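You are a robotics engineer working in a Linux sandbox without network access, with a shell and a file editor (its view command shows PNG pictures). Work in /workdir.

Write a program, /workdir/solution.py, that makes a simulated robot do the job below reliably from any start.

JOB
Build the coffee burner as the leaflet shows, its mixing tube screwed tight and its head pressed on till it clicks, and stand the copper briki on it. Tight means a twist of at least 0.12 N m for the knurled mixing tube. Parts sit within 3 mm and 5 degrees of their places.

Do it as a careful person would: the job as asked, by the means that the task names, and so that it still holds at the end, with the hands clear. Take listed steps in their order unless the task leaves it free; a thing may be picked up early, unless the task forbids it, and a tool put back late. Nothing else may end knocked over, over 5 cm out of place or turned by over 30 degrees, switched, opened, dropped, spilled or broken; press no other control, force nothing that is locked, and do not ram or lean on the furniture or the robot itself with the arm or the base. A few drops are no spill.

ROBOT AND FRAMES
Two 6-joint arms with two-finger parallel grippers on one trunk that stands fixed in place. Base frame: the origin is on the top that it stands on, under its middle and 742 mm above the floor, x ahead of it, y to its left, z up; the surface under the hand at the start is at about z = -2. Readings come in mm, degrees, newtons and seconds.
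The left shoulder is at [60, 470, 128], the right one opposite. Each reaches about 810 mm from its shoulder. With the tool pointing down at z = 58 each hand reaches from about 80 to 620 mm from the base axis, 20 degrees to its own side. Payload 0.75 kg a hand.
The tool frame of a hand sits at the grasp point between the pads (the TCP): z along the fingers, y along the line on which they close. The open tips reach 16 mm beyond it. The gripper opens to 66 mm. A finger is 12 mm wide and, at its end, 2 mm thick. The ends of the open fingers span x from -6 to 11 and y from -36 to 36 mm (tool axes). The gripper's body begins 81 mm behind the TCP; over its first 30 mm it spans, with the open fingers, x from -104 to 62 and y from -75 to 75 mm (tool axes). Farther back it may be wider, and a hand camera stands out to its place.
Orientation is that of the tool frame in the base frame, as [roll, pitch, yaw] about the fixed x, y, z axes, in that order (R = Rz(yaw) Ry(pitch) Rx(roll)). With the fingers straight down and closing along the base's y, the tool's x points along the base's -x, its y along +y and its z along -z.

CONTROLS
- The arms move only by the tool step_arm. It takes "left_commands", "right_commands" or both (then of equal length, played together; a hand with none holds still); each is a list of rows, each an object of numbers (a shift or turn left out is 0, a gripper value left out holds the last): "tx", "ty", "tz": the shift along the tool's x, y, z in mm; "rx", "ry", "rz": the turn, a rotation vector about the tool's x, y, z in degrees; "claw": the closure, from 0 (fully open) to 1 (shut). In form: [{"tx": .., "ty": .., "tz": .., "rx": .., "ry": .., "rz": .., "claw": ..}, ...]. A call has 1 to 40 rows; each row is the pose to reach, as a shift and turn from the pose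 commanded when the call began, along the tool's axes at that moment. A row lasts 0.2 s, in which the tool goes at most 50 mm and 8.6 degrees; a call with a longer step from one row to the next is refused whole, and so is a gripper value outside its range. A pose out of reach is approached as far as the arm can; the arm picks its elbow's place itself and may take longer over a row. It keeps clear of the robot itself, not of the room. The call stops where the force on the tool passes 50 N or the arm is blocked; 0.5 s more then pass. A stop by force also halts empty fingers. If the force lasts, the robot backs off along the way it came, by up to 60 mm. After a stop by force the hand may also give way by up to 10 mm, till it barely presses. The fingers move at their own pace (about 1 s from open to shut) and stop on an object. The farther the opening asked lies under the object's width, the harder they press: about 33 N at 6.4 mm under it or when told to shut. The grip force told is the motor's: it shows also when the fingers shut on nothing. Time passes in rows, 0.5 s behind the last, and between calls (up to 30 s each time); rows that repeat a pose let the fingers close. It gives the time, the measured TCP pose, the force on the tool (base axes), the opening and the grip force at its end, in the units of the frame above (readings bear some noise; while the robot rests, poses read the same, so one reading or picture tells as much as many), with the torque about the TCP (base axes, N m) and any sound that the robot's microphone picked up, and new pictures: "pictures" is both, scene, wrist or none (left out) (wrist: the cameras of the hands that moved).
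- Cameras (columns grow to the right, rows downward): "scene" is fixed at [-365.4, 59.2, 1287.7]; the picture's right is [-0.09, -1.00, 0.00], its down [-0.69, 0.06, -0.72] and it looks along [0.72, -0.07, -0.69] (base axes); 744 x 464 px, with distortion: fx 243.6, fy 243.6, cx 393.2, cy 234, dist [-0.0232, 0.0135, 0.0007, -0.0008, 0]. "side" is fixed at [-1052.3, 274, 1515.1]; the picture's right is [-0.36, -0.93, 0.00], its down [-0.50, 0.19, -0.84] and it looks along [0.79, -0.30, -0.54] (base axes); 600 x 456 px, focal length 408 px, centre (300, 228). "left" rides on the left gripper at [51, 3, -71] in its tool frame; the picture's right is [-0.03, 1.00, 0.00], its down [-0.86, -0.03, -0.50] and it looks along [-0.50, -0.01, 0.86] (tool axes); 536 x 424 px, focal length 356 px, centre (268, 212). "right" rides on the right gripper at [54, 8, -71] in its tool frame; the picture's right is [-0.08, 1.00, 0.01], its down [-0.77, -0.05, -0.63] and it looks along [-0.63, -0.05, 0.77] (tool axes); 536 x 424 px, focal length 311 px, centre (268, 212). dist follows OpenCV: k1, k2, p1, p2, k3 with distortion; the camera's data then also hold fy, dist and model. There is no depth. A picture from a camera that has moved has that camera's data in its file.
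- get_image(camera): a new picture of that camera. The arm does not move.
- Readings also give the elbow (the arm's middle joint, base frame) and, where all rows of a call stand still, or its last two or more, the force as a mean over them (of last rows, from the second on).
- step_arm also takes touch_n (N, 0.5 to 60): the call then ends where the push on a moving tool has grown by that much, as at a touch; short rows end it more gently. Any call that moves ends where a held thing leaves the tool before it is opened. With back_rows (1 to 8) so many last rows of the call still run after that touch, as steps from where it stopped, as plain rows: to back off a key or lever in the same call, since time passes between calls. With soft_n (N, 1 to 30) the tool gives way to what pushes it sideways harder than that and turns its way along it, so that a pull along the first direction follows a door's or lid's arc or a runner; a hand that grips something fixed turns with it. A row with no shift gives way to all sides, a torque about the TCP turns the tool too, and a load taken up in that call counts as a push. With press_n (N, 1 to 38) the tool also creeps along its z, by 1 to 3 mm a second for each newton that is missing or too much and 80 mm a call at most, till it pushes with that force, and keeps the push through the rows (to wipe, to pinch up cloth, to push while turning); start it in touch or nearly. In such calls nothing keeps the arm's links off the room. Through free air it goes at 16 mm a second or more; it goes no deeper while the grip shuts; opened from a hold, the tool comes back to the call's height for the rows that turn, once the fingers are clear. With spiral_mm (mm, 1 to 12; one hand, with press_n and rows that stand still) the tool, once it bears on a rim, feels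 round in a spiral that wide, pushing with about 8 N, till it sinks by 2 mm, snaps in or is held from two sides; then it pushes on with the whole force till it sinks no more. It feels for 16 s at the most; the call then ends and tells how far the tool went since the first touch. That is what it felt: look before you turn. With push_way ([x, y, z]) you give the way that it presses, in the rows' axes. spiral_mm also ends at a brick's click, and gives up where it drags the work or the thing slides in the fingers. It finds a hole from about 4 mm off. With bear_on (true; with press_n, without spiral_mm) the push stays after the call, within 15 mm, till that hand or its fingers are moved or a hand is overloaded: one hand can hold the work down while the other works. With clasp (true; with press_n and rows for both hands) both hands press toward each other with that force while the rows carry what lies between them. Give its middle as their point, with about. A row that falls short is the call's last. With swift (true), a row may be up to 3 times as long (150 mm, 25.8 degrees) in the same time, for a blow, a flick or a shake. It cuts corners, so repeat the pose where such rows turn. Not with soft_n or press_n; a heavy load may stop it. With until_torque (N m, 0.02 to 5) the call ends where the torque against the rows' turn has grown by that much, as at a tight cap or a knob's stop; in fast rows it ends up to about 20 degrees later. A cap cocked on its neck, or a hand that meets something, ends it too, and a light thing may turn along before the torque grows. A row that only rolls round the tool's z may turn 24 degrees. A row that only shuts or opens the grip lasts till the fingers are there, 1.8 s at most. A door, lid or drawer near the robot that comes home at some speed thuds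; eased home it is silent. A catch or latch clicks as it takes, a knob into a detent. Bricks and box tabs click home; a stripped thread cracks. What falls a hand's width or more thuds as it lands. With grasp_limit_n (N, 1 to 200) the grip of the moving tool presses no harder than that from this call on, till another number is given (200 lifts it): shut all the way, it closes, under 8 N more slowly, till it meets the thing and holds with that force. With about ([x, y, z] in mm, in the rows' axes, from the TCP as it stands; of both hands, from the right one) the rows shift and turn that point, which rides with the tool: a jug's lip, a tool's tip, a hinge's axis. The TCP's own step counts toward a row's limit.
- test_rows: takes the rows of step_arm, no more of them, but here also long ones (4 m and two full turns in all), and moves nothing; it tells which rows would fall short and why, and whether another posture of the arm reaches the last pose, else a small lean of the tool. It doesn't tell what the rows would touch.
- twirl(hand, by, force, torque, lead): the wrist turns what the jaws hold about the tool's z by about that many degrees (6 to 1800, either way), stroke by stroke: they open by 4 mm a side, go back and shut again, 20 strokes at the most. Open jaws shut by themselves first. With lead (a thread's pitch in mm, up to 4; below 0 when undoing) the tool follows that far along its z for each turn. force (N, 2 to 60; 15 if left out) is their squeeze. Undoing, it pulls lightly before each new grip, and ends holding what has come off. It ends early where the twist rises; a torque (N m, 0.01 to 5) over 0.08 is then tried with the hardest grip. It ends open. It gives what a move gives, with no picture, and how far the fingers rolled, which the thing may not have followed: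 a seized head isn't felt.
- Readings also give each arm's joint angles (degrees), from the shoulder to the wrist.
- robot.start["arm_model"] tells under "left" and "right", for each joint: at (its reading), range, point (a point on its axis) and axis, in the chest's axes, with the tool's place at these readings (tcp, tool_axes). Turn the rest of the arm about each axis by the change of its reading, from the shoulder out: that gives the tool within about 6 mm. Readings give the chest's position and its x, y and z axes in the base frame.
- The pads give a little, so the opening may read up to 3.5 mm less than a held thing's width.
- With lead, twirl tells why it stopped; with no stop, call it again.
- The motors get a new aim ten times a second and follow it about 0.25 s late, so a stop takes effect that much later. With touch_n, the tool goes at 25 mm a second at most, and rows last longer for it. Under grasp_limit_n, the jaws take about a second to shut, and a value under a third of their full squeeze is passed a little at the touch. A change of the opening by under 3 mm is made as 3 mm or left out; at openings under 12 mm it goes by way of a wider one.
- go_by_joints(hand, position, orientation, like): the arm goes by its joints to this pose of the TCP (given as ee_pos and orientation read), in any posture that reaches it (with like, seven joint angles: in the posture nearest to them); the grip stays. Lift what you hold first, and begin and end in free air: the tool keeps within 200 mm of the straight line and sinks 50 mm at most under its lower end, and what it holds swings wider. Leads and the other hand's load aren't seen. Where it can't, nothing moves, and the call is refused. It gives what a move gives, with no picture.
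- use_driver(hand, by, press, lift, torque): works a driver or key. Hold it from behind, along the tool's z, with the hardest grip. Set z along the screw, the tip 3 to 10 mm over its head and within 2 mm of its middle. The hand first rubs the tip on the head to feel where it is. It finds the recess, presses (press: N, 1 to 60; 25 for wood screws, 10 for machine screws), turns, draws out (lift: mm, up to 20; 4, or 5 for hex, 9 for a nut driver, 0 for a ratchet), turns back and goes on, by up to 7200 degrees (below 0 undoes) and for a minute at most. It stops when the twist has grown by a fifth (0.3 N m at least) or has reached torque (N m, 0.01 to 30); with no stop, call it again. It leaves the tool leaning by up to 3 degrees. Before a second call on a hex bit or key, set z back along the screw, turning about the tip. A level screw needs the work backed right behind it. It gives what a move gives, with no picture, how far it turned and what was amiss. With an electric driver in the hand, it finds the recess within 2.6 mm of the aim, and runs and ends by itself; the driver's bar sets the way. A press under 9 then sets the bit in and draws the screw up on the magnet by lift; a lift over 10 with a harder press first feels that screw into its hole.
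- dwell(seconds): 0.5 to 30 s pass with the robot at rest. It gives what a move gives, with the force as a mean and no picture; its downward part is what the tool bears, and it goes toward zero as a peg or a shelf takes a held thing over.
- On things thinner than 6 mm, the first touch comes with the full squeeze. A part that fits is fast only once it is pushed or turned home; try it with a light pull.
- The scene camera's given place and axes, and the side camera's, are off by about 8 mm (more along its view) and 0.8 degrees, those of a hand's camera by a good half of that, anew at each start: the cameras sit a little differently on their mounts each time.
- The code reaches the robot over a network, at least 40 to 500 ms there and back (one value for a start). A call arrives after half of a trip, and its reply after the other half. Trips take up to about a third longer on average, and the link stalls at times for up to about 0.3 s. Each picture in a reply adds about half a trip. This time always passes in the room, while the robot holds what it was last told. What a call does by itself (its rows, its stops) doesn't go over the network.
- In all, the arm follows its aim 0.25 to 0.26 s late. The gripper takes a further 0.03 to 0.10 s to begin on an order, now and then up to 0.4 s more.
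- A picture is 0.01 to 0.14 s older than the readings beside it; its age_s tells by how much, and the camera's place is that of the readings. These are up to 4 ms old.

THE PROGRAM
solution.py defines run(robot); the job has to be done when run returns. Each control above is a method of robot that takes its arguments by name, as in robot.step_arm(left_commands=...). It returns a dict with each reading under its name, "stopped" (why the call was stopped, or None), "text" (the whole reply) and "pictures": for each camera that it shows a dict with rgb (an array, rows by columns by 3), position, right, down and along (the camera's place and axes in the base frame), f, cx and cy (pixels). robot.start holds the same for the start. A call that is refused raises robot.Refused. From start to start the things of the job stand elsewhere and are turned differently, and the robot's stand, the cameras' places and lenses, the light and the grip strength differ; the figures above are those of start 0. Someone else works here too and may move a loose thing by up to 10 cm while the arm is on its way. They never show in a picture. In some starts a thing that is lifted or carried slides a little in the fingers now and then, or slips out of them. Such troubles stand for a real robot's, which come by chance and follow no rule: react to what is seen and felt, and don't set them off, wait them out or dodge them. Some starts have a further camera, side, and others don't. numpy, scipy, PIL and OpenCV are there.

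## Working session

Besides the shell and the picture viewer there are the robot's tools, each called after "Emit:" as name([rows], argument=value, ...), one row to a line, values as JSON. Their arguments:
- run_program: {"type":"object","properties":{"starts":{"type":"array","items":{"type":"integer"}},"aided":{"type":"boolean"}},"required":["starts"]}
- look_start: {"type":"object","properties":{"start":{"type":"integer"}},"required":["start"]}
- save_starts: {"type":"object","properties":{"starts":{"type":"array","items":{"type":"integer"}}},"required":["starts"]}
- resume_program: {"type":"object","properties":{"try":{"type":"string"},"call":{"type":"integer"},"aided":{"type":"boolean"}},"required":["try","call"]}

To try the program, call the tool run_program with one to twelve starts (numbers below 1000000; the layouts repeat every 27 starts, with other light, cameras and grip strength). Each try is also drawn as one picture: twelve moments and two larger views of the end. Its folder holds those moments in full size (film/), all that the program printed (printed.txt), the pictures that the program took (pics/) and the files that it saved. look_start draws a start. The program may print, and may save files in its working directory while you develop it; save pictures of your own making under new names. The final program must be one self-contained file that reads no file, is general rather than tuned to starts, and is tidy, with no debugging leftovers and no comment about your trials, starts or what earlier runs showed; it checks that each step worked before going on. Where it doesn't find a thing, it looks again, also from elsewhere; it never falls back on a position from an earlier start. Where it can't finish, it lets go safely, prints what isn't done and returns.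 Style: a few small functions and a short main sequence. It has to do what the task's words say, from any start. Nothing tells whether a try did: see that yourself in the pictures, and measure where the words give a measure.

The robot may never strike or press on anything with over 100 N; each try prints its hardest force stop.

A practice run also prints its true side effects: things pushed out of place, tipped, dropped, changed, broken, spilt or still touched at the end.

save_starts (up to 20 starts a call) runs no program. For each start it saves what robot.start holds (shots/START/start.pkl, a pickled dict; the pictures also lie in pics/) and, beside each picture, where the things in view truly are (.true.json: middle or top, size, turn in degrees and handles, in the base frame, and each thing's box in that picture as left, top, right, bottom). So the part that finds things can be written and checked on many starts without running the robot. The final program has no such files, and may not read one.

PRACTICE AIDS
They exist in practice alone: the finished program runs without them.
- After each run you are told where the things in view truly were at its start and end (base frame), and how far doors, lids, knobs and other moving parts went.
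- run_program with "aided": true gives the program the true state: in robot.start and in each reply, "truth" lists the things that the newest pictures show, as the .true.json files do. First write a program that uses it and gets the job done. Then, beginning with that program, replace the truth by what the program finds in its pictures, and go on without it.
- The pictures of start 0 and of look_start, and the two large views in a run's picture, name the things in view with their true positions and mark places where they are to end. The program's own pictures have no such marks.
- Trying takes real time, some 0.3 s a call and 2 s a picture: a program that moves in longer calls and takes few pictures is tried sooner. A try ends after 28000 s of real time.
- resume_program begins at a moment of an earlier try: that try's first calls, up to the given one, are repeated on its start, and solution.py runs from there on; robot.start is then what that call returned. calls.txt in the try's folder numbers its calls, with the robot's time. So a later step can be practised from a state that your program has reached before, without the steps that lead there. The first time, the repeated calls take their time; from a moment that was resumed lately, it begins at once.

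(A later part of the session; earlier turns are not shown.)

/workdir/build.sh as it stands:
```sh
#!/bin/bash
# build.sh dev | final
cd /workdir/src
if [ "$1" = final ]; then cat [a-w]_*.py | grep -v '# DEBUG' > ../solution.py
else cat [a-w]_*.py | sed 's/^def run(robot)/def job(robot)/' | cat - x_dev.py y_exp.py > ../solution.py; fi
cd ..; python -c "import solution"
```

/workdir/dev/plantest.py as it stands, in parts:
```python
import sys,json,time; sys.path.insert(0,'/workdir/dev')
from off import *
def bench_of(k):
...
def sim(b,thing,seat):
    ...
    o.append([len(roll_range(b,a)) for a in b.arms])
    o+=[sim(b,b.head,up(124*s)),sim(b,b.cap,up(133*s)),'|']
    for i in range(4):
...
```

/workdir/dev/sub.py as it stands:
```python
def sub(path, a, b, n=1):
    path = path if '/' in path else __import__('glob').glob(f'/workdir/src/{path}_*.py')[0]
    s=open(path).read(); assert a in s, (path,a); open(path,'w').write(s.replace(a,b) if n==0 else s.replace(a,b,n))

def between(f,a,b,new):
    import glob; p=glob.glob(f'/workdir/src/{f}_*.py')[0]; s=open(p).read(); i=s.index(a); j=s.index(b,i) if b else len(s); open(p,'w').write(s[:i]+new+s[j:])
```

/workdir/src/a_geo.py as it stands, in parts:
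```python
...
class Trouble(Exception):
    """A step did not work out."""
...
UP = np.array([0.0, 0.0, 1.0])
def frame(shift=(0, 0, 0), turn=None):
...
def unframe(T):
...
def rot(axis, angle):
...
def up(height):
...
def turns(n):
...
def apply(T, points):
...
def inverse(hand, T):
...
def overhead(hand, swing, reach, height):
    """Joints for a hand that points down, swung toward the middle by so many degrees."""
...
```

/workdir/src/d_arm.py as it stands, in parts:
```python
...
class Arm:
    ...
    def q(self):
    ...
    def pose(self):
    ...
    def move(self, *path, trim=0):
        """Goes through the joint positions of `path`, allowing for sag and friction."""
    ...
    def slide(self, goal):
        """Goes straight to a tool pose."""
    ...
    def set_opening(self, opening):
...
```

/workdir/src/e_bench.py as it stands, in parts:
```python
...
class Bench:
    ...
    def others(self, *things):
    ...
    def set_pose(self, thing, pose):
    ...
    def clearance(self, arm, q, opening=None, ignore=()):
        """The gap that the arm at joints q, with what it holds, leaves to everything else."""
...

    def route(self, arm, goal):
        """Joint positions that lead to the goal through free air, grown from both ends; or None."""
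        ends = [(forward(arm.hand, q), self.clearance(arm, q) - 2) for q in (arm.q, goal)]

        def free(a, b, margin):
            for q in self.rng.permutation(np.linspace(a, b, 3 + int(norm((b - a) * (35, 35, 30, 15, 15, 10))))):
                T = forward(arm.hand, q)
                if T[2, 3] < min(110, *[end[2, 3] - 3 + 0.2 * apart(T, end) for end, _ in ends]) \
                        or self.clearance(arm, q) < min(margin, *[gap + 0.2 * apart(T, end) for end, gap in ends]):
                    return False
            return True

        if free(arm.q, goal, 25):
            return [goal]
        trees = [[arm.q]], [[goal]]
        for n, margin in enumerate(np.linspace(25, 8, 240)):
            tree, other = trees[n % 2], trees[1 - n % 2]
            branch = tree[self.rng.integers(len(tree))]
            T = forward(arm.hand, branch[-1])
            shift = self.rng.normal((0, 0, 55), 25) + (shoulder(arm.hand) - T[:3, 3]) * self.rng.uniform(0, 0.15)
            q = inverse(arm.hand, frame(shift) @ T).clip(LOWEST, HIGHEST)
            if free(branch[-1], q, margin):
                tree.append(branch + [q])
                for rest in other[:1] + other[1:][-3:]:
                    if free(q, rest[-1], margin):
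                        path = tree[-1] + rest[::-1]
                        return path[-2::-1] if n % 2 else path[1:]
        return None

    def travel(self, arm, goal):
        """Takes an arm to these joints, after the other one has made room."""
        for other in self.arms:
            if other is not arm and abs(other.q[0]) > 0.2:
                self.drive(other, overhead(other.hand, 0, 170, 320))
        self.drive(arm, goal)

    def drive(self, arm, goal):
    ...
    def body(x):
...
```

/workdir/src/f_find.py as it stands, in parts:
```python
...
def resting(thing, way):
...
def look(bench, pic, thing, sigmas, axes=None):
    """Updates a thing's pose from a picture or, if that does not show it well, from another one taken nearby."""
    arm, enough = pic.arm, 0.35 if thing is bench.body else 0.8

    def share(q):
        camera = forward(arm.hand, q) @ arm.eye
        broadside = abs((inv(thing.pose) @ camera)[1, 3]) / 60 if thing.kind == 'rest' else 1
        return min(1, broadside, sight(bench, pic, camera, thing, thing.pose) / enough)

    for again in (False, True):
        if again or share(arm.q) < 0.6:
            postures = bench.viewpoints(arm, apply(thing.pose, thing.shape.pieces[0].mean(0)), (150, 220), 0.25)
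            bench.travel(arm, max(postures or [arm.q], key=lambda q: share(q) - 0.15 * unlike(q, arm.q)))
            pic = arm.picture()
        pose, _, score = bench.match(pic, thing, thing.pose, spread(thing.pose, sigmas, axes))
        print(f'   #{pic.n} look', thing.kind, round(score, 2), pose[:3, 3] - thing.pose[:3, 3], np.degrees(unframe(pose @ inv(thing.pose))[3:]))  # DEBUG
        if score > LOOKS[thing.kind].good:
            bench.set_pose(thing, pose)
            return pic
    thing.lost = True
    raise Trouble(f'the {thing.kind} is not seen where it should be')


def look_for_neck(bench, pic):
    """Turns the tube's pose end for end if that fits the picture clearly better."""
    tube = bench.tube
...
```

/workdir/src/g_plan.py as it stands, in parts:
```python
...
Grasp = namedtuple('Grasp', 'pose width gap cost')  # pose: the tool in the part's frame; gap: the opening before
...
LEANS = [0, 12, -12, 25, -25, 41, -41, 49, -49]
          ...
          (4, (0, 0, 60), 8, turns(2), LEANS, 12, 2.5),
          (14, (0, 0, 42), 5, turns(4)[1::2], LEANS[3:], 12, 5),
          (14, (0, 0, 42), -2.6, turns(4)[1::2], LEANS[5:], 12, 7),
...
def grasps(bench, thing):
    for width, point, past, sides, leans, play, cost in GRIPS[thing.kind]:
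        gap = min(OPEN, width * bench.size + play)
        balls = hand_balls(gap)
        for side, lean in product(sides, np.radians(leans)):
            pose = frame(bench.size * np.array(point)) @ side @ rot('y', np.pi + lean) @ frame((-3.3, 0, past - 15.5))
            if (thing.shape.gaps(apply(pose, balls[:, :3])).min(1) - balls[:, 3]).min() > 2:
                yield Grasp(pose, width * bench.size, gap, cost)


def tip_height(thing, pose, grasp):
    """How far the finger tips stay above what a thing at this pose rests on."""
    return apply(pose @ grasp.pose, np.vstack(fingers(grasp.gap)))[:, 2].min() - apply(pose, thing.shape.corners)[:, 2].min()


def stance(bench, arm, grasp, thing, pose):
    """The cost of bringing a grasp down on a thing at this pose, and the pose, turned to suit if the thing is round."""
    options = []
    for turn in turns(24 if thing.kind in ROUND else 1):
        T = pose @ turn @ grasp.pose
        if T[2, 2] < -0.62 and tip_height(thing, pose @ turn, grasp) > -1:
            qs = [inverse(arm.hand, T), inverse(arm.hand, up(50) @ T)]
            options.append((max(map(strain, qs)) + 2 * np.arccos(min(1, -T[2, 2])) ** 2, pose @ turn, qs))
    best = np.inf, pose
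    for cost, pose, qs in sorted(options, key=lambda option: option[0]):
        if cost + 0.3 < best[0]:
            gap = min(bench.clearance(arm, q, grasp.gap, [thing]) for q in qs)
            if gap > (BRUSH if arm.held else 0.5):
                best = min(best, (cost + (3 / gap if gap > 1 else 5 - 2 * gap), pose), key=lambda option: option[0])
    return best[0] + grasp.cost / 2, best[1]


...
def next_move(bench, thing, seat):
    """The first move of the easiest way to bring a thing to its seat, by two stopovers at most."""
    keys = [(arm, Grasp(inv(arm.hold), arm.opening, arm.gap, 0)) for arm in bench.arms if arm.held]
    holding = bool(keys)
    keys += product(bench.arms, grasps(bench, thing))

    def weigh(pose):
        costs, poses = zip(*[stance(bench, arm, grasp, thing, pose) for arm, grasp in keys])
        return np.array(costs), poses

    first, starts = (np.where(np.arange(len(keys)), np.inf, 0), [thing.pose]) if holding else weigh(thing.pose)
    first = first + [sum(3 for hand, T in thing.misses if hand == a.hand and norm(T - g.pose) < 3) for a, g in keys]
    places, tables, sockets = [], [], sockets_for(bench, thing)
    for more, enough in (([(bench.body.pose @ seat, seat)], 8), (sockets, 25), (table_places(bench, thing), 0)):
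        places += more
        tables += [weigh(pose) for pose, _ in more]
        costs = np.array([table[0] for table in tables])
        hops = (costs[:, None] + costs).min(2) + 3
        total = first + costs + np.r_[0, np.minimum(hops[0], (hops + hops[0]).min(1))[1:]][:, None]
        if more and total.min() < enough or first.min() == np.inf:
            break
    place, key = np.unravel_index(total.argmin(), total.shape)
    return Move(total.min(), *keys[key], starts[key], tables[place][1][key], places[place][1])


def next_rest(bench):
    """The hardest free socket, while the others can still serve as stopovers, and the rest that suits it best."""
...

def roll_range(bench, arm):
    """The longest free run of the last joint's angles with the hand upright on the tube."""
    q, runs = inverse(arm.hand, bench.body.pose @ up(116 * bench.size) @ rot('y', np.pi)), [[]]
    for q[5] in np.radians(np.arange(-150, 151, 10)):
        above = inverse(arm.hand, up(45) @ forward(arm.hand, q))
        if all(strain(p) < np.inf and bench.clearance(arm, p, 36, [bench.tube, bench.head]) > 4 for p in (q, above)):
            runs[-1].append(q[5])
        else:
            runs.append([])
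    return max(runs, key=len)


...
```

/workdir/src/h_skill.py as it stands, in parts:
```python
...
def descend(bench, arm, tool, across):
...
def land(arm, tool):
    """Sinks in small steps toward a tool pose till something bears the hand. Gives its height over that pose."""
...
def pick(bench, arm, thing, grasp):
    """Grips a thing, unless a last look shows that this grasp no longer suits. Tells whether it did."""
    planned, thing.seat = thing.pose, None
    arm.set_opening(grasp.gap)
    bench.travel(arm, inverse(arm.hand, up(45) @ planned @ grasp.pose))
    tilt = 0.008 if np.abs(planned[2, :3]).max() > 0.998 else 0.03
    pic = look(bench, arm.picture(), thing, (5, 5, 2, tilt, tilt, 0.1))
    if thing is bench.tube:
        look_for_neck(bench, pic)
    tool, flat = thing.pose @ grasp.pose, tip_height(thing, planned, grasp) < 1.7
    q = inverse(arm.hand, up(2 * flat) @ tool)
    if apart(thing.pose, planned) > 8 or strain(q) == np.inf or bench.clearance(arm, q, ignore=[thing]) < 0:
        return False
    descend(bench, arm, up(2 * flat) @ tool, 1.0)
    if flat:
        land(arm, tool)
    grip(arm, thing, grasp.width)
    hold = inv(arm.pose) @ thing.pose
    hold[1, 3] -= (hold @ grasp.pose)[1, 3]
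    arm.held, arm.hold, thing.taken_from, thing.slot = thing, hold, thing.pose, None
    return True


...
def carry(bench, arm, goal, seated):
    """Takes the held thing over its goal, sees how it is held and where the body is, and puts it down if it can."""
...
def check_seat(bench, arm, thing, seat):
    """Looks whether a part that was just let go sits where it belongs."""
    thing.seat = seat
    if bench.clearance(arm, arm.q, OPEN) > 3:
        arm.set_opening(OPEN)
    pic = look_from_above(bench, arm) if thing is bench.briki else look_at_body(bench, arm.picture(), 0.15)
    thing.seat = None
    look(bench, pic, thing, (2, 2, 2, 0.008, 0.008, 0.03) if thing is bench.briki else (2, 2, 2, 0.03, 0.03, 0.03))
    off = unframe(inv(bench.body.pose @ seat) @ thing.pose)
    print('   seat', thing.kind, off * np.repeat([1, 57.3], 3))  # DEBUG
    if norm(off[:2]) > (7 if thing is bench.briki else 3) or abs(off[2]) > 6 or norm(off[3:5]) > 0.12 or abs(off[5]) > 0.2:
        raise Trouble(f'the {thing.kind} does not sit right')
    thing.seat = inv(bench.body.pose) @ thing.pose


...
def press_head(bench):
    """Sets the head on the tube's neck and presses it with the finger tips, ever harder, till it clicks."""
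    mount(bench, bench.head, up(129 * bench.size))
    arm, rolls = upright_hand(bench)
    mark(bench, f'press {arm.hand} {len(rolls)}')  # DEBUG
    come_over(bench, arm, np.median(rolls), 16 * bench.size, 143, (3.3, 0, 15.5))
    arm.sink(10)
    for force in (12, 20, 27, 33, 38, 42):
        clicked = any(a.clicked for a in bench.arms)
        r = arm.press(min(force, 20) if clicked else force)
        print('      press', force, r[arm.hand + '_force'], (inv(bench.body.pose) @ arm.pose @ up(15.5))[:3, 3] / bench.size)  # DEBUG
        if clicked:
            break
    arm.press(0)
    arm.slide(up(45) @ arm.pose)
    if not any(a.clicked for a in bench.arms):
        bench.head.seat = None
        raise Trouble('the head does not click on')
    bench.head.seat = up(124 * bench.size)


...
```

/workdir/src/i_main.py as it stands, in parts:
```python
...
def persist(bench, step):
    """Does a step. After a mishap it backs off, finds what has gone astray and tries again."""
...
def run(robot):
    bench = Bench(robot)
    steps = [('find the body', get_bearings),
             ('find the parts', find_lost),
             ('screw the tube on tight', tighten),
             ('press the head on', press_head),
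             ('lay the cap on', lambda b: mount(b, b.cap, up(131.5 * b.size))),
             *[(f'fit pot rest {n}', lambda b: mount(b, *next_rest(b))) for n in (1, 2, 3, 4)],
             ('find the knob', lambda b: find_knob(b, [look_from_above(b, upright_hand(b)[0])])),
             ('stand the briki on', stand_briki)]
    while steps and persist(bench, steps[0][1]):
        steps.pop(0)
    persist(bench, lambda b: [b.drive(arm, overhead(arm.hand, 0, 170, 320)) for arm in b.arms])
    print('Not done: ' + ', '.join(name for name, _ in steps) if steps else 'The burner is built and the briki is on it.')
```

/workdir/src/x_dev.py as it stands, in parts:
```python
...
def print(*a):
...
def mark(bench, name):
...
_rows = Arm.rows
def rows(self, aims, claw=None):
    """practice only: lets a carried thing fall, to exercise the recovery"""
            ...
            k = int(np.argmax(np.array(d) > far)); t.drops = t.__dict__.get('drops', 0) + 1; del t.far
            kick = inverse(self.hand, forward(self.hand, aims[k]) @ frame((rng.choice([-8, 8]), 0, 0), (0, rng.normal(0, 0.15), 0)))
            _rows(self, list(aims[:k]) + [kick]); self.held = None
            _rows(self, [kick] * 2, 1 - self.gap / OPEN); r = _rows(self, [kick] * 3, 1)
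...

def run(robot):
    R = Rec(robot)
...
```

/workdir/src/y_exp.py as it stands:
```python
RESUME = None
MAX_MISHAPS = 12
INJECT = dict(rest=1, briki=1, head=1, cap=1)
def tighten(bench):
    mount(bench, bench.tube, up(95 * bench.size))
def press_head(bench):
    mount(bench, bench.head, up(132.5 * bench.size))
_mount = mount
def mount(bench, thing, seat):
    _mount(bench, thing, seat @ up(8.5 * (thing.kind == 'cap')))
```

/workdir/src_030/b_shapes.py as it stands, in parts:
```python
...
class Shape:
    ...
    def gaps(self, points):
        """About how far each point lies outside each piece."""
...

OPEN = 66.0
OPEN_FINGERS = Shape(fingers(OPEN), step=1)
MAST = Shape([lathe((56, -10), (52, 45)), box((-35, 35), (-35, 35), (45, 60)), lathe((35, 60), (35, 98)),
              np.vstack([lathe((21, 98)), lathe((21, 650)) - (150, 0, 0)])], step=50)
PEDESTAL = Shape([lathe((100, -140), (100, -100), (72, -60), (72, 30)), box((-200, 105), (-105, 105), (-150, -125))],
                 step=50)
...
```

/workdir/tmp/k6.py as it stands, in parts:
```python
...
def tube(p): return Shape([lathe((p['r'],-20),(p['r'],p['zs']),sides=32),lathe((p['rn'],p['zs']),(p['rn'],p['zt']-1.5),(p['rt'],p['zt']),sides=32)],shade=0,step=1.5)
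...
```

View /workdir/tmp/a.png

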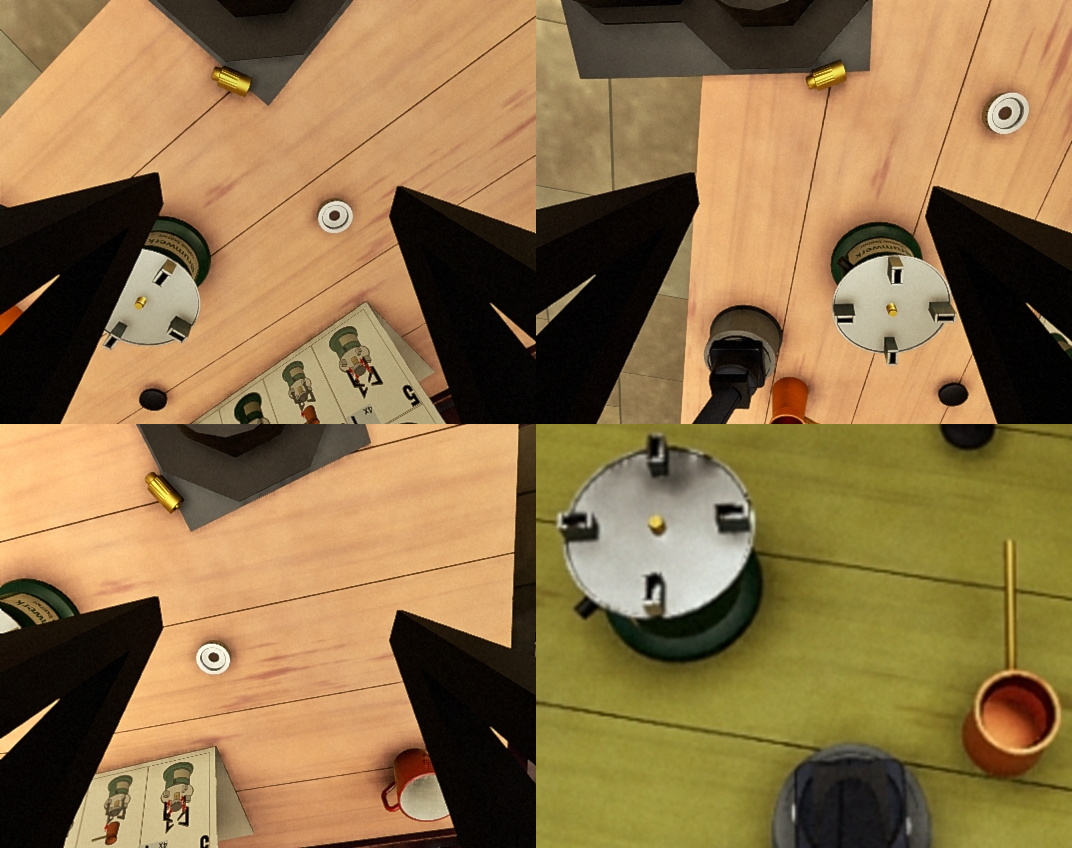

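```bash
cd /workdir && cat > /tmp/e.py <<'E'
import sys; sys.path.insert(0,'/workdir/dev')
from sub import *
sub('b','(-150, -125))','(-150, -142))')
sub('e','''    def route(self, arm, goal):''','''    def room(self, arm, q, thing, opening=None):
        """The clearance of an arm that handles this thing. With a pot rest, a finger tip may graze the cap."""
        return self.clearance(arm, q, opening, [thing, self.cap] if thing.kind == 'rest' else [thing])

    def route(self, arm, goal):''')
sub('g','bench.clearance(arm, q, grasp.gap, [thing])','bench.room(arm, q, thing, grasp.gap)')
sub('h','bench.clearance(arm, q, ignore=[thing])','bench.room(arm, q, thing)',0)
sub('h','''    thing.seat = inv(bench.body.pose) @ thing.pose
''','''    thing.seat = inv(bench.body.pose) @ thing.pose if thing is bench.briki else seat
    bench.set_pose(thing, thing.pose)
''')
sub('dev/plantest.py','up(133*s)','up(131.5*s)')
E
python /tmp/e.py && ./build.sh && python dev/plantest.py 25 1 2 26
```

```text
25 l90(15)*l49(4) [31, 0] l0(1) l25(2) | l49(6) r25(8)l0(2) r41(12)*l0(2) r41(8)* | l12(1) 23s
1 l49(4) [31, 31] l0(1) l0(1) | r0(1) r12(2) r12(2) r0(2) | r12(1) 6s
2 l49(4) [31, 31] l12(1) l0(1) | r25(2) r25(2) r12(1) r0(1) | r25(1) 6s
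26 l90(7)l49(4) [31, 0] l12(1) l41(3) | l12(2) r41(4) r12(4)* l25(4)* | r41(3) 22s
```

```bash
cd /workdir && cat > /tmp/e.py <<'E'
import sys; sys.path.insert(0,'/workdir/dev')
from sub import *
sub('h','''    bench.set_pose(thing, thing.pose)
''','')
sub('g','''def roll_range(''','''def best_shove(bench, thing):
    """The arm, and the tool poses to go between, that push a thing most easily toward open space."""
    corners, options = apply(thing.pose, thing.shape.corners), []
    middle = frame((*corners[:, :2].mean(0), max(bench.table, corners[:, 2].min())))
    for way in turns(12):
        lane = middle @ way
        swept = np.vstack([corners + distance * lane[:3, 0] + 3 * UP for distance in (20, 45)])
        space = min(25, *[t.shape.gaps(apply(inv(t.pose), swept)).min() for t in bench.others(thing)])
        outward = norm((swept.mean(0)[:2] - (190, 0)) * (1, 0.5))
        behind = apply(inv(lane), corners)[:, 0].min() - 15
        for arm, spin, lean in product(bench.arms, turns(8), (0, 0.5, -0.5)):
            hand = spin @ rot('y', np.pi + lean) @ frame(-TIP)
            start, end = [lane @ frame((x, 0, 5 * abs(lean))) @ hand for x in (behind, 35)]
            qs = [inverse(arm.hand, T) for T in (start, up(40) @ start, end)]
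            if max(map(strain, qs)) < 4:
                gap = min(8, bench.clearance(arm, qs[0], 0), bench.room(arm, qs[2], thing, 0))
                options.append((max(map(strain, qs)) - gap - space / 2 + outward / 20 + bench.rng.normal(), arm, start, end))
    if not options:
        raise Trouble(f'the {thing.kind} is out of reach')
    return min(options, key=lambda option: option[0])[1:]


def roll_range(''')
sub('g','frame((-3.3, 0, past - 15.5))','frame(past * UP - TIP)')
sub('b','OPEN = 66.0\n','OPEN = 66.0\nTIP = np.array([3.3, 0, 15.5])  # the point between the finger tips, in the tool frame\n')
sub('h','(3.3, 0, 15.5))','TIP)')
sub('g','''    keys = [(arm, Grasp(inv(arm.hold), arm.opening, arm.gap, 0)) for arm in bench.arms if arm.held]''','''    keys = [(arm, present_grasp(arm)) for arm in bench.arms if arm.held]''')
sub('g','''def tip_height(''','''def present_grasp(arm):
    return Grasp(inv(arm.hold), arm.opening, arm.gap, 0)


def tip_height(''')
sub('h','''def mount(''','''def set_down(bench, arm):
    """Puts what the hand holds on a free spot of the table, the same way up as it was found."""
    thing = arm.held
    way = resting(thing, frame(turn=unframe(thing.taken_from)[3:]))
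    options = [stance(bench, arm, present_grasp(arm), thing, spot @ turn @ way)
               for spot in free_spots(bench, thing) for turn in turns(4)]
    carry(bench, arm, min(options, key=lambda option: option[0])[1], False)


def shove(bench, thing):
    arm, start, end = best_shove(bench, thing)
    mark(bench, f'shove {thing.kind} {arm.hand} {start[:3, 3]} {end[:3, 3]}')  # DEBUG
    arm.set_opening(0)
    descend(bench, arm, up(3) @ start, 2.0)
    arm.slide(up(land(arm, start) + 0.5) @ end)
    arm.slide(up(50) @ frame(0.15 * (start - end)[:3, 3]) @ end)


def mount(''')
sub('h','''            thing.lost = True
            raise Trouble(f'no grasp brings the {thing.kind} to its seat')''','''            thing.lost = True
            if move.arm.held:
                set_down(bench, move.arm)
            elif thing.slot is None and thing.seat is None:
                shove(bench, thing)
            raise Trouble(f'no grasp suited the {thing.kind} as it was')''')
sub('i','''def run(robot):''','''def withdraw(bench):
    """Sets down what is still held and takes both hands clear."""
    for arm in sorted(bench.arms, key=lambda arm: -abs(arm.q[0])):
        if arm.held:
            set_down(bench, arm)
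        bench.park(arm)


def run(robot):''')
sub('i','''persist(bench, lambda b: [b.drive(arm, overhead(arm.hand, 0, 170, 320)) for arm in b.arms])''','persist(bench, withdraw)')
sub('e','''                self.drive(other, overhead(other.hand, 0, 170, 320))
        self.drive(arm, goal)
''','''                self.park(other)
        self.drive(arm, goal)

    def park(self, arm):
        self.drive(arm, overhead(arm.hand, 0, 170, 320))
''')
sub('g','''          (14, (0, 0, 42), 5,''','''          (4, (0, 0, 60), 3, turns(2), LEANS[5:], 12, 7),
          (14, (0, 0, 42), 5,''')
sub('x','''(0, rng.normal(0, 0.15), 0)))
            _rows(self, list(aims[:k]) + [kick])''','''(0, rng.uniform(-0.12, 0.12), 0)))
            _rows(self, list(aims[:k + 1]) + [kick])''')
E
python /tmp/e.py && ./build.sh && cat > dev/mc.py <<'E'
import sys; sys.path.insert(0,'/workdir/dev')
from plantest import *
for k in map(int,sys.argv[1:]):
    b=bench_of(k%27); rng=np.random.default_rng(k); t0=time.time()
    if not b or any(t.pose is None for t in b.kit): print(k,'incomplete'); continue
    P=b.body.pose
    for i in range(200):
        a=rng.uniform(0,6.3); r=rng.uniform(30,100); T=frame((r*np.cos(a),r*np.sin(a),0))@P@rot('z',rng.uniform(0,6.3))
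        if min(o.shape.gaps(apply(inv(o.pose),apply(T,b.body.shape.corners))).min() for o in b.others(b.body))>10 and T[0,3]>0: break
    b.body.pose=T
    s=b.size; o=[sim(b,b.tube,up(94.8*s))]; b.tube.pose=b.body.pose@up(91.4*s)
    o.append([len(roll_range(b,a)) for a in b.arms])
    o+=[sim(b,b.head,up(124*s)),sim(b,b.cap,up(131.5*s)),'|']
    for i in range(4):
        o.append(sim(b,*next_rest(b)))
    o+=['|',sim(b,b.briki,up(158.3*s))]
    print(k,T[:2,3].round(),*o,'%.0fs'%(time.time()-t0),flush=True)
E
(OMP_NUM_THREADS=1 python dev/mc.py $(seq 0 53) > tmp/mc.txt 2>&1 &)
```

```text
(no output)
```

Emit:
run_program(starts=[214,216], aided=true)

```text
start 214: the program ran to its end; ended at 1489 s after 811 calls; force stops 0; side effects: gazaki rest2 is still touched; picture: runs/032_start214/film.png
truly, at the start (base frame, mm): burner body middle [187.0, 122.0, 55.0], turned -179.0 degrees; flame cap middle [318.0, -108.0, 4.0], turned -170.0 degrees; pot rest middle [133.0, -236.0, 37.0], turned -167.0 degrees; pot rest middle [141.0, -272.0, 37.0], turned -167.0 degrees; pot rest middle [150.0, -307.0, 37.0], turned -167.0 degrees; pot rest middle [158.0, -343.0, 37.0], turned -167.0 degrees; copper briki middle [103.0, -112.0, 42.0], turned -2.0 degrees; knurled mixing tube middle [119.0, 358.0, 8.0], turned -162.0 degrees; burner head middle [318.0, 315.0, 5.0], turned -82.0 degrees; leaflet middle [515.0, 32.0, 127.0], turned -97.0 degrees; pot rest rack middle [131.0, -293.0, 8.0], turned -167.0 degrees
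truly, at the end (base frame, mm): burner body middle [188.0, 123.0, 55.0], turned -177.0 degrees; flame cap middle [189.0, 121.0, 149.0], turned -63.0 degrees; pot rest middle [175.0, -98.0, -1.0], turned 174.0 degrees; pot rest middle [190.0, 87.0, 126.0], turned -87.0 degrees; pot rest middle [116.0, 33.0, 138.0], turned -178.0 degrees; pot rest middle [224.0, 125.0, 126.0], turned 3.0 degrees; copper briki middle [103.0, -115.0, 42.0], turned -6.0 degrees; knurled mixing tube middle [188.0, 123.0, 116.0], turned -147.0 degrees; burner head middle [189.0, 122.0, 141.0], turned -11.0 degrees; pot rest rack middle [130.0, -295.0, 8.0], turned -167.0 degrees; leaflet middle [515.0, 32.0, 127.0], turned -97.0 degrees
Mishap: the left arm fell short (out of reach)
Mishap: the left arm fell short (out of reach)
Mishap: practice drop
Mishap: practice drop
Mishap: practice drop
Mishap: practice drop
Mishap: practice drop
Mishap: practice drop
Mishap: no grasp suited the rest as it was
Mishap: the body is not seen where it should be
Mishap: the body is not seen where it should be
Mishap: the body is not seen where it should be
Mishap: the body is not seen where it should be
Traceback line 1595, in run
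    job(R)
    ~~~^^^
  File "solution.py", line 1452, in job
    while steps and persist(bench, steps[0][1]):
                    ~~~~~~~^^^^^^^^^^^^^^^^^^^^
  File "solution.py", line 1430, in persist
    mishap(bench, attempt)  # DEBUG
    ~~~~~~^^^^^^^^^^^^^^^^
  File "solution.py", line 1538, in mishap
    if R.mishaps > MAX_MISHAPS: raise RuntimeError('too many mishaps')
                                ^^^^^^^^^^^^^^^^^^^^^^^^^^^^^^^^^^^^^^
RuntimeError: too many mishaps

calls 811 cpu 245

start 216: the program ran to its end; ended at 1091 s after 648 calls; force stops 1, the hardest at 50 N; side effects: none; picture: runs/032_start216/film.png
truly, at the start (base frame, mm): burner body middle [170.0, -102.0, 54.0], turned 7.0 degrees; flame cap middle [162.0, 67.0, 4.0], turned 47.0 degrees; pot rest middle [236.0, -480.0, 37.0], turned -16.0 degrees; pot rest middle [246.0, -445.0, 37.0], turned -16.0 degrees; pot rest middle [256.0, -410.0, 37.0], turned -16.0 degrees; pot rest middle [266.0, -375.0, 37.0], turned -16.0 degrees; copper briki middle [219.0, -239.0, 41.0], turned 60.0 degrees; knurled mixing tube middle [29.0, 266.0, 9.0], turned -158.0 degrees; burner head middle [66.0, 114.0, 5.0], turned 100.0 degrees; cappuccino cup middle [392.0, 437.0, 30.0], turned -64.0 degrees; pot rest rack middle [265.0, -431.0, 8.0], turned -16.0 degrees; wine jug middle [318.0, 773.0, 53.0], turned -26.0 degrees; leaflet middle [476.0, -108.0, 131.0], turned -64.0 degrees
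truly, at the end (base frame, mm): burner body middle [170.0, -102.0, 54.0], turned 7.0 degrees; flame cap middle [171.0, -103.0, 148.0], turned -49.0 degrees; pot rest middle [203.0, -435.0, 0.0], turned -29.0 degrees; pot rest middle [214.0, -510.0, 13.0], turned -54.0 degrees; pot rest middle [128.0, -298.0, 0.0], turned -74.0 degrees; pot rest middle [260.0, -277.0, 0.0], turned 9.0 degrees; copper briki middle [219.0, -239.0, 41.0], turned 60.0 degrees; knurled mixing tube middle [170.0, -102.0, 114.0], turned -179.0 degrees; burner head middle [170.0, -103.0, 140.0], turned -55.0 degrees; pot rest rack middle [263.0, -437.0, 8.0], turned -17.0 degrees; cappuccino cup middle [392.0, 437.0, 30.0], turned -64.0 degrees; wine jug middle [318.0, 773.0, 53.0], turned -26.0 degrees
Mishap: practice drop
Mishap: practice drop
Mishap: practice drop
Mishap: practice drop
Mishap: practice drop
Mishap: practice drop
Mishap: the body is not seen where it should be
Mishap: the body is not seen where it should be
Mishap: the rest slipped out of the fingers
Mishap: the left arm fell short (stopped in row 16 (left hand): the force on the tool passed its limit at 50 N (the readings are from after the stop); the commanded pose is now the measured one)
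Not done: fit pot rest 1, fit pot rest 2, fit pot rest 3, fit pot rest 4, find the knob, stand the briki on
calls 648 cpu 265
```

```bash
cd /workdir && grep -v -e 'land' -e 'truth' -e 'sunk' -e tint runs/032_start214/out.txt | cut -c1-200 | sed -n '10,200p'
```

```text
Mishap: the left arm fell short (out of reach)
   !! #99 ["left hand out of reach, approached as far as the arm can: row 1 (row 1: the arm would meet the robot's body; short by 23.0 mm and 0.0 degrees)", "left joints allow a turn about the tool's 
== #102 tube cost 19.2 left lean 90 w 41.2 to [318.48   7.65   6.44]
   #107 look tube 0.86 [ 1.48 -1.27  1.19] [ 0.13 -0.08  0.2 ]
   neck 0.86 0.66
   #112 down [-0.05 -0.16 -0.47 -0.03 -0.17  0.04]
   #113 grip 40.4 -0.8
Mishap: the left arm fell short (out of reach)
   !! #115 ["left hand out of reach, approached as far as the arm can: row 2 (row 2: the arm would meet the robot's body; short by 9.0 mm and 0.0 degrees)", "left joints allow a turn about the tool's 
== #117 tube cost 13.1 left lean 90 w 40.4 to [318.48   7.65   6.44]
   #120 in hand tube 0.84 [-0.07  0.11 -0.18] [ 0.45 -0.23  0.33]
   #122 over [0.32 0.17 4.43] [-0.01 -0.18 -0.18]
== #128 tube cost 3.8 left lean 41 w 22.6 to [179.76 121.4   92.9 ]
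   #131 look tube 0.84 [ 0.15  0.02 -1.1 ] [ 0.04 -0.08 -0.94]
   neck 0.84 0.52
   #136 down [ 0.29 -0.84  0.25  0.1   0.22  0.09]
   #137 grip 21.2 -1.4
   #141 in hand tube 0.97 [ 0.15  0.11 -2.44] [ 0.08  0.39 -0.02]
   #141 look body 0.81 [-0.5   0.07 -0.11] [-0.12  0.02 -0.19]
   #146 over [-0.11 -0.22  9.65] [ 0.27 -0.19  0.28]
   #154 look body 0.83 [ 0.08  0.54 -0.45] [-0.06 -0.08  0.36]
   #154 look tube 0.94 [ 0.17  0.08 -1.71] [-0.13  0.29 -0.  ]
   seat tube [-0.17 -0.08 -1.71  0.12 -0.3   0.  ]
== #154 head cost 0.6 left lean 0 w 43.6 to [179.21 122.45 130.93]
   #158 look head 0.88 [ 1.38 -0.14  0.16] [-0.08  0.05 -0.05]
   #162 down [ 0.55  0.18 -0.29 -0.09  0.08 -0.04]
   #163 grip 41.6 -2.0
   #166 heard: thud
   #167 INJECTED head 189
Mishap: practice drop
   !! #167 ["left joints allow a turn about the tool's z of: [180.0, -170.0]"] [0.0, 66.0]
   search head 0.0 [315.16 314.17  -4.72] [-0. -0.  1.]
   search head 0.8 [250.92 168.98  -4.88] [0. 0. 1.]
== #205 head cost 1.7 left lean 25 w 43.6 to [179.21 122.45 130.93]
   #210 look head 0.82 [0.53 0.77 0.22] [0.09 0.2  0.33]
   #215 down [ 0.66  0.69 -0.34 -0.04  0.21 -0.16]
   #216 grip 42.4 -1.2
   #220 in hand head 0.36 [ 0.05 -0.52  0.04] [-0.03  0.33  0.18]
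   #220 look body 0.69 [ 0.24 -0.09  1.27] [0.04 0.12 0.4 ]
   #223 over [-0.03  0.12  3.31] [ 0.6   0.05 -0.26]
   #230 look body 0.77 [-0.86  0.06 -0.12] [ 0.04  0.09 -0.1 ]
   #230 look head 0.73 [ 0.63 -0.91  0.39] [0.46 0.09 0.04]
   seat head [1.05 0.34 0.39 0.04 0.47 0.04]
== #230 cap cost 1.7 left lean 25 w 44.9 to [179.13 122.26 139.55]
   #233 look cap 0.93 [-6.78  0.82 -2.54] [-0.07  0.11  0.03]
   #237 down [-0.31 -0.98 -0.24  0.11 -0.23  0.34]
   #238 grip 43.6 -1.3
   #241 INJECTED cap 33
Mishap: practice drop
   !! #241 ["left joints allow a turn about the tool's z of: [180.0, -160.0]"] [0.0, 66.0]
   search cap 0.98 [318.44 -94.81  -7.42] [ 0. -0.  1.]
== #280 cap cost 1.9 right lean 25 w 44.9 to [179.13 122.26 139.55]
   #283 look cap 0.98 [-1.83  2.4   0.82] [ 0.07 -0.05  0.01]
   #287 down [ 0.15  0.22  0.3  -0.14  0.25 -0.11]
   #288 grip 43.6 -1.3
   #291 in hand cap 0.86 [-0.2   0.06 -0.22] [ 0.15  0.49 -0.28]
   #291 look body 0.72 [-1.41 -0.53 -0.64] [ 0.    0.01 -0.04]
   #294 over [-0.28  0.4  10.67] [-0.09  0.12  0.14]
   #304 look body 0.74 [0.75 1.31 0.03] [ 0.18 -0.16 -0.09]
   #304 look cap 0.87 [0.27 0.34 1.07] [-0.58 -0.13 -0.01]
   seat cap [ 0.4  -0.18  1.07 -0.27  0.54 -0.01]
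== #304 rest cost 5.6 right lean 12 w 4.1 to [179.47  71.19  87.36]
   #309 look rest 0.96 [-2.55  0.67  0.54] [0.09 0.06 0.46]
   #314 down [ 0.27 -0.21  0.08  0.08  0.21  0.02]
   #315 grip 2.8 -1.3
   #318 heard: thud
   #319 INJECTED rest 131
Mishap: practice drop
   !! #319 ["right joints allow a turn about the tool's z of: [120.0, -220.0]"] [66.0, 0.0]
   search rest 0.35 [ 117.27 -248.78    0.81] [ 0. -0.  1.]
   search rest 0.22 [119.76 130.19  87.44] [ 0. -0.  1.]
   search rest 0.29 [180.12  73.74  87.36] [-0. -0.  1.]
   search rest 0.2 [191.96 135.64  87.42] [-0.  0.  1.]
   search rest 0.18 [200.58 185.79  87.49] [0. 0. 1.]
   search rest 0.9 [ 135.36 -158.95   -2.83] [0. 1. 0.]
== #358 rest cost 11.1 right lean 12 w 4.1 to [179.47  71.19  87.36]
   #363 look rest 0.96 [-0.71  0.17  0.96] [ 0.3  -0.11  0.68]
   #367 down [ 0.19  0.87 -0.98 -0.12  0.17 -0.21]
   #368 grip 3.2 -0.9
   #371 heard: thud
   #372 INJECTED rest 93
Mishap: practice drop
   !! #372 ["right joints allow a turn about the tool's z of: [130.0, -220.0]"] [66.0, 0.0]
   search rest 0.41 [ 108.05 -262.37    1.23] [-0. -0.  1.]
   search rest 0.26 [125.29 140.94  87.44] [ 0. -0.  1.]
   search rest 0.26 [183.91  71.88  87.36] [-0. -0.  1.]
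   search rest 0.21 [206.78 140.71  87.42] [-0.  0.  1.]
   search rest 0.26 [181.72 174.69  87.49] [0. 0. 1.]
   search rest 0.42 [ 212.26 -172.54   -2.83] [ 0. -1.  0.]
   search rest 0.57 [ 131.99 -264.44   -2.83] [ 0. -1.  0.]
   search rest 0.53 [ 132.92 -264.98   -2.83] [ 0. -1.  0.]
   search rest 0.91 [ 141.76 -201.47    2.46] [ 0.93 -0.02  0.38]
== #411 rest cost 4.7 right lean 41 w 4.1 to [179.47  71.19  87.36]
   #416 look rest 0.88 [-2.01  0.07  0.62] [ 0.03 -2.63 -0.9 ]
   #421 down [-0.02  0.03 -0.13 -0.01 -0.16  0.14]
   #422 grip 3.2 -0.9
   #426 in hand rest 0.98 [-0.69 -0.28 -0.28] [-0.32  0.63 -0.77]
   #426 look body 0.63 [ 0.19 -1.15  0.06] [-0.05  0.08 -0.41]
   #430 over [-0.04 -0.21 25.42] [ 0.03  0.29 -0.13]
   #440 look body 0.66 [-0.15 -0.12 -0.32] [-0.07  0.09  0.25]
   #442 look rest 0.75 [ 0.39  0.75 -0.58] [-0.44  0.3   0.44]
   seat rest [-0.74  0.41 -0.58 -0.31 -0.43  0.44]
== #442 rest cost 13.3 right lean 41 w 4.1 to [177.17 173.01  87.13]
   #447 look rest 0.52 [ 0.3  -2.04  0.15] [-0.21 -0.11  1.46]
   #452 down [ 0.42  0.31 -0.08  0.06  0.3   0.08]
   #453 grip 2.8 -1.3
   #457 INJECTED rest 127
Mishap: practice drop
   !! #457 ["right joints allow a turn about the tool's z of: [290.0, -50.0]"] [66.0, 0.0]
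   search rest 0.15 [ 135.74 -322.62    0.41] [-0.  0.  1.]
   search rest 0.22 [129.99 141.16  87.33] [0. 0. 1.]
   search rest 0.21 [209.48 144.18  87.  ] [-0. -0.  1.]
   search rest 0.29 [180.76 178.62  87.13] [-0.  0.  1.]
   search rest 0.92 [ 223.5  -192.06   -2.83] [0. 1. 0.]
== #497 rest cost 12.0 right lean 49 w 14.4 to [229.85 122.79  87.  ]
   #502 look rest 0.93 [-0.48 -0.93  0.4 ] [ 0.17 -0.18  0.95]
   #508 down [ 0.4  -0.16 -0.48 -0.08  0.52  0.08]
   #509 grip 13.2 -1.2
   #512 INJECTED rest 42
Mishap: practice drop
   !! #512 ["right joints allow a turn about the tool's z of: [190.0, -150.0]"] [66.0, 0.0]
   search rest 0.28 [ 141.88 -356.62    0.67] [-0. -0.  1.]
   search rest 0.24 [124.2  122.69  87.33] [0. 0. 1.]
   search rest 0.31 [204.11 132.29  87.  ] [-0. -0.  1.]
   search rest 0.28 [179.91 178.3   87.13] [-0.  0.  1.]
   search rest 0.95 [ 168.32 -362.43   -2.83] [ 0. -1.  0.]
== #551 rest cost 12.6 right lean 49 w 14.4 to [229.85 122.79  87.  ]
   #554 look rest 0.87 [ 0.14 -1.04 -0.42] [-0.06 -0.05  0.18]
   #558 down [-0.82 -0.26 -0.31  0.   -0.29 -0.18]
   #560 grip 13.2 -1.2
   #564 in hand rest 0.94 [-0.02  0.01 -0.41] [ 0.13  0.11 -0.05]
   #566 look body 0.64 [0.54 1.39 0.67] [0.03 0.13 0.33]
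   #572 over [-0.48 -0.01 25.21] [-0.03 -0.22  0.31]
   #585 look body 0.64 [ 0.25 -0.3  -0.22] [ 0.06 -0.04  0.9 ]
   #585 look rest 0.81 [-0.07  0.37  1.55] [-0.83  0.01 -0.17]
   seat rest [-0.06  0.38  1.55 -0.83  0.05 -0.18]
== #585 rest cost 12.1 right lean 49 w 14.4 to [127.93 120.18  87.85]
   #588 look rest 0.79 [ 7.94  1.03 -1.56] [ 0.05 -0.02 13.48]
== #588 rest cost inf left lean 0 w 43.7 to [127.93 120.18  87.85]
== #588 shove rest right [ 170.66 -174.64   12.8 ] [170.66 -76.04  12.8 ]
   #594 down [ 0.04  0.34 -0.97  0.07  0.13 -0.01]
Mishap: no grasp suited the rest as it was
   !! #598 ["right joints allow a turn about the tool's z of: [310.0, -40.0]"] [66.0, 0.0]
   search rest 0.9 [ 151.89 -129.87   -4.38] [0. 1. 0.]
== #638 rest cost 21.9 right lean 90 w 14.4 to [ 261.36 -310.35   -2.83]
   #641 look rest 0.89 [-4.42 -0.39  1.  ] [0.09 0.08 0.54]
   #646 down [-0.56 -0.9  -0.7   0.05 -0.   -0.17]
   #647 grip 13.2 -1.2
   #650 in hand rest 0.96 [ 0.45  0.08 -0.48] [ 0.05 -0.24  0.  ]
   #652 over [ 0.77 -0.83  5.09] [ 0.03 -0.07  0.13]
== #657 rest cost 11.1 right lean 49 w 14.4 to [127.93 120.18  87.85]
   #660 look rest 0.87 [-0.42 -2.91 -1.7 ] [ 0.01 -0.07  0.22]
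   #668 down [ 0.09 -0.39 -0.04  0.02  0.18  0.01]
   #671 grip 13.2 -1.2
   #675 in hand rest 0.75 [-0.26  0.04 -0.9 ] [ 0.47  0.46 -0.39]
   #677 look body 0.33 [-0.34 -2.4   0.03] [ 0.02  0.05 -0.21]
   #679 look body 0.32 [ 0.1  -1.54 -0.94] [ 0.04  0.06 -0.08]
Mishap: the body is not seen where it should be
   !! #679 ['taken'] [66.0, 13.2]
   search body 0.72 [180.07 123.07  -4.71] [ 0. -0.  1.]
   knob [349, 0, 8, 0]
== #717 rest cost 11.6 right lean 47 w 13.2 to [129.09 120.93  87.85]
   #719 in hand rest 0.75 [0.07 0.09 0.  ] [ 0.49 -0.09  0.01]
   #721 look body 0.39 [-1.5  -3.44 -0.07] [-0.02  0.07  0.05]
   #723 look body 0.35 [-1.17 -3.22 -0.19] [0.01 0.02 0.11]
Mishap: the body is not seen where it should be
   !! #723 ['taken'] [66.0, 13.2]
   search body 0.73 [181.07 121.1   -4.71] [ 0. -0.  1.]
   knob [268, 9, 9, 0]
== #761 rest cost 14.5 right lean 47 w 13.2 to [130.09 118.92  87.85]
   #763 in hand rest 0.76 [ 0.06  0.06 -0.01] [ 0.25 -0.06  0.1 ]
   #765 look body 0.35 [-2.73 -1.32 -0.14] [-0.02  0.01  0.31]
   #767 look body 0.34 [-1.6  -0.85 -0.87] [0.01 0.04 0.02]
Mishap: the body is not seen where it should be
   !! #767 ['taken'] [66.0, 13.2]
   search body 0.75 [180.69 121.91  -4.71] [ 0. -0.  1.]
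   knob [368, 0, 9, 0]
== #805 rest cost 15.1 right lean 47 w 13.2 to [129.71 119.74  87.85]
   #807 in hand rest 0.77 [0.04 0.06 0.01] [ 0.25 -0.03 -0.04]
   #809 look body 0.39 [-2.12 -2.15  0.2 ] [-0.    0.01  0.19]
   #811 look body 0.37 [-1.93 -2.1   0.43] [0.02 0.04 0.03]
Mishap: the body is not seen where it should be
   !! #811 ['taken'] [66.0, 13.2]
Traceback line 1595, in run
    job(R)
    ~~~^^^
  File "solution.py", line 1452, in job
    while steps and persist(bench, steps[0][1]):
                    ~~~~~~~^^^^^^^^^^^^^^^^^^^^
  File "solution.py", line 1430, in persist
    mishap(bench, attempt)  # DEBUG
```

```bash
cd /workdir && grep -v -e 'land' -e 'truth' -e 'sunk' -e tint -e 'search rest 0.[0-3]' runs/032_start216/out.txt | cut -c1-200 | sed -n '/== #[0-9]* rest/,$p'; python dev/ms.py 032_214:677,679,721,723,588,447
```

```text
== #311 rest cost 3.8 right lean 12 w 4.0 to [ 179.1  -149.59   86.08]
   #318 look rest 0.88 [ 1.09  2.01 -1.95] [ 0.1   0.   -0.36]
   #324 down [-0.24 -0.41 -0.54 -0.07 -0.06 -0.05]
   #325 grip 2.8 -1.2
   #329 INJECTED rest 85
Mishap: practice drop
   !! #329 ["right joints allow a turn about the tool's z of: [110.0, -230.0]"] [66.0, 0.0]
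   search rest 0.79 [ 282.96 -308.06   -2.54] [ 0. -1.  0.]
== #368 rest cost 3.8 right lean 12 w 4.0 to [ 123.11 -105.55   86.27]
   #373 look rest 0.91 [-0.08  1.08 -1.76] [-0.07  0.07  0.33]
   #378 down [ 0.39  0.11  0.04  0.15  0.45 -0.09]
   #379 grip 2.9 -1.1
   #382 heard: thud, thud
   #383 INJECTED rest 171
Mishap: practice drop
   !! #383 ["right joints allow a turn about the tool's z of: [210.0, -140.0]"] [66.0, 0.0]
   search rest 0.81 [ 170.48 -301.99   -2.54] [0. 1. 0.]
== #422 rest cost 4.0 right lean 12 w 4.0 to [ 123.11 -105.55   86.27]
   #427 look rest 0.84 [ 1.28  2.01 -1.77] [ 0.02  0.06 -0.06]
   #431 down [ 0.08  0.08 -0.1  -0.09 -0.07 -0.07]
   #432 grip 2.9 -1.1
   #435 INJECTED rest 32
Mishap: practice drop
   !! #435 ["right joints allow a turn about the tool's z of: [150.0, -190.0]"] [66.0, 0.0]
   search rest 0.8 [ 307.95 -437.5    -2.54] [ 0. -1.  0.]
== #473 rest cost 4.0 right lean 25 w 4.0 to [ 123.11 -105.55   86.27]
   #478 look rest 0.63 [-1.08 -3.63 -1.62] [ 0.14 -0.08 -0.91]
   #482 down [-0.45 -0.02  0.28 -0.07 -0.13 -0.26]
   #483 grip 2.8 -1.2
   #486 INJECTED rest 35
Mishap: practice drop
   !! #486 ["right joints allow a turn about the tool's z of: [160.0, -180.0]"] [66.0, 0.0]
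   search rest 0.42 [ 249.61 -509.88   -1.14] [0. 0. 1.]
   search rest 0.82 [ 204.66 -471.84   -2.54] [ 0. -1.  0.]
== #524 rest cost 17.2 right lean 49 w 14.1 to [ 179.1  -149.59   86.08]
   #528 look rest 0.9 [ 1.24  0.37 -3.26] [-0.05 -0.02 -0.44]
   #548 down [ 1.    0.44 -0.87  0.2   0.33 -0.04]
   #550 grip 12.9 -1.2
   #554 in hand rest 0.66 [ 3.24  0.22 -1.26] [ 0.35 -2.15 -0.25]
   #556 look body 0.3 [-2.6  -1.24  1.26] [ 0.08 -0.05  0.31]
   #558 look body 0.29 [-3.1  -0.87  1.  ] [0.22 0.08 0.49]
Mishap: the body is not seen where it should be
   !! #558 ['taken'] [66.0, 12.8]
   search body 0.6 [ 172.63 -100.09   -4.38] [-0.01 -0.    1.  ]
   knob [171, 6, 0, 11]
== #595 rest cost 8.1 right lean 46 w 12.8 to [ 179.31 -149.83   86.08]
   #597 in hand rest 0.67 [-1.27 -0.12 -4.62] [-0.31  2.98  0.18]
   #599 look body 0.25 [-2.71 -0.06  1.24] [ 0.21  0.08 -0.12]
   #601 look body 0.26 [-0.3   0.65  0.11] [ 0.24 -0.08 -0.1 ]
Mishap: the body is not seen where it should be
   !! #601 ['taken'] [66.0, 12.8]
   #605 heard: thud
Mishap: the rest slipped out of the fingers
   !! #605 ["right joints allow a turn about the tool's z of: [140.0, -200.0]", 'heard: thud', 'stopped in row 13 (right hand): the held thing left the tool; the commanded pose is now the measured one
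   search body 0.55 [172.39 -99.57  -4.38] [-0.01 -0.    1.  ]
   search body 0.55 [172.57 -99.54  -4.56] [0. 0. 1.]
   search body 0.55 [172.57 -99.54  -4.56] [0. 0. 1.]
   search body 0.55 [172.57 -99.54  -4.56] [0. 0. 1.]
   search body 0.15 [ 149.51 -152.88   35.9 ] [0.2  0.18 0.96]
   search body 0.21 [ 176.5  -112.93   23.85] [-0.09 -0.01  1.  ]
   search body 0.15 [ 148.22 -118.04   18.57] [0.31 0.16 0.94]
   knob [434, 10, 0, 19]
   search rest 0.67 [560.27 231.55  -2.54] [0. 1. 0.]
== #642 rest cost 17.2 left lean 49 w 14.1 to [222.57 -93.41  85.81]
Mishap: the left arm fell short (stopped in row 16 (left hand): the force on the tool passed its limit at 50 N (the readings are from after the stop); the commanded pose is now the measured one)
   !! #645 ["left joints allow a turn about the tool's z of: [230.0, -110.0]", 'stops so far: 1, the hardest at 50 N', 'stopped in row 16 (left hand): the force on the tool passed its limit at 50 N (t
Not done: fit pot rest 1, fit pot rest 2, fit pot rest 3, fit pot rest 4, find the knob, stand the briki on
calls 648 cpu 265Traceback (most recent call last):
  File "/workdir/dev/ms.py", line 15, in <module>
    sh=SH[f['size']]; b=S.inv(f['cam']); it.append((sh[f['kind']],b@f['pose'],[(sh[k],b@T) for k,T in f['others']])); txt+=' %s %.2f'%(f['kind'],f['score'])
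                                                                                ~~^^^
KeyError: 'pedestal'
```

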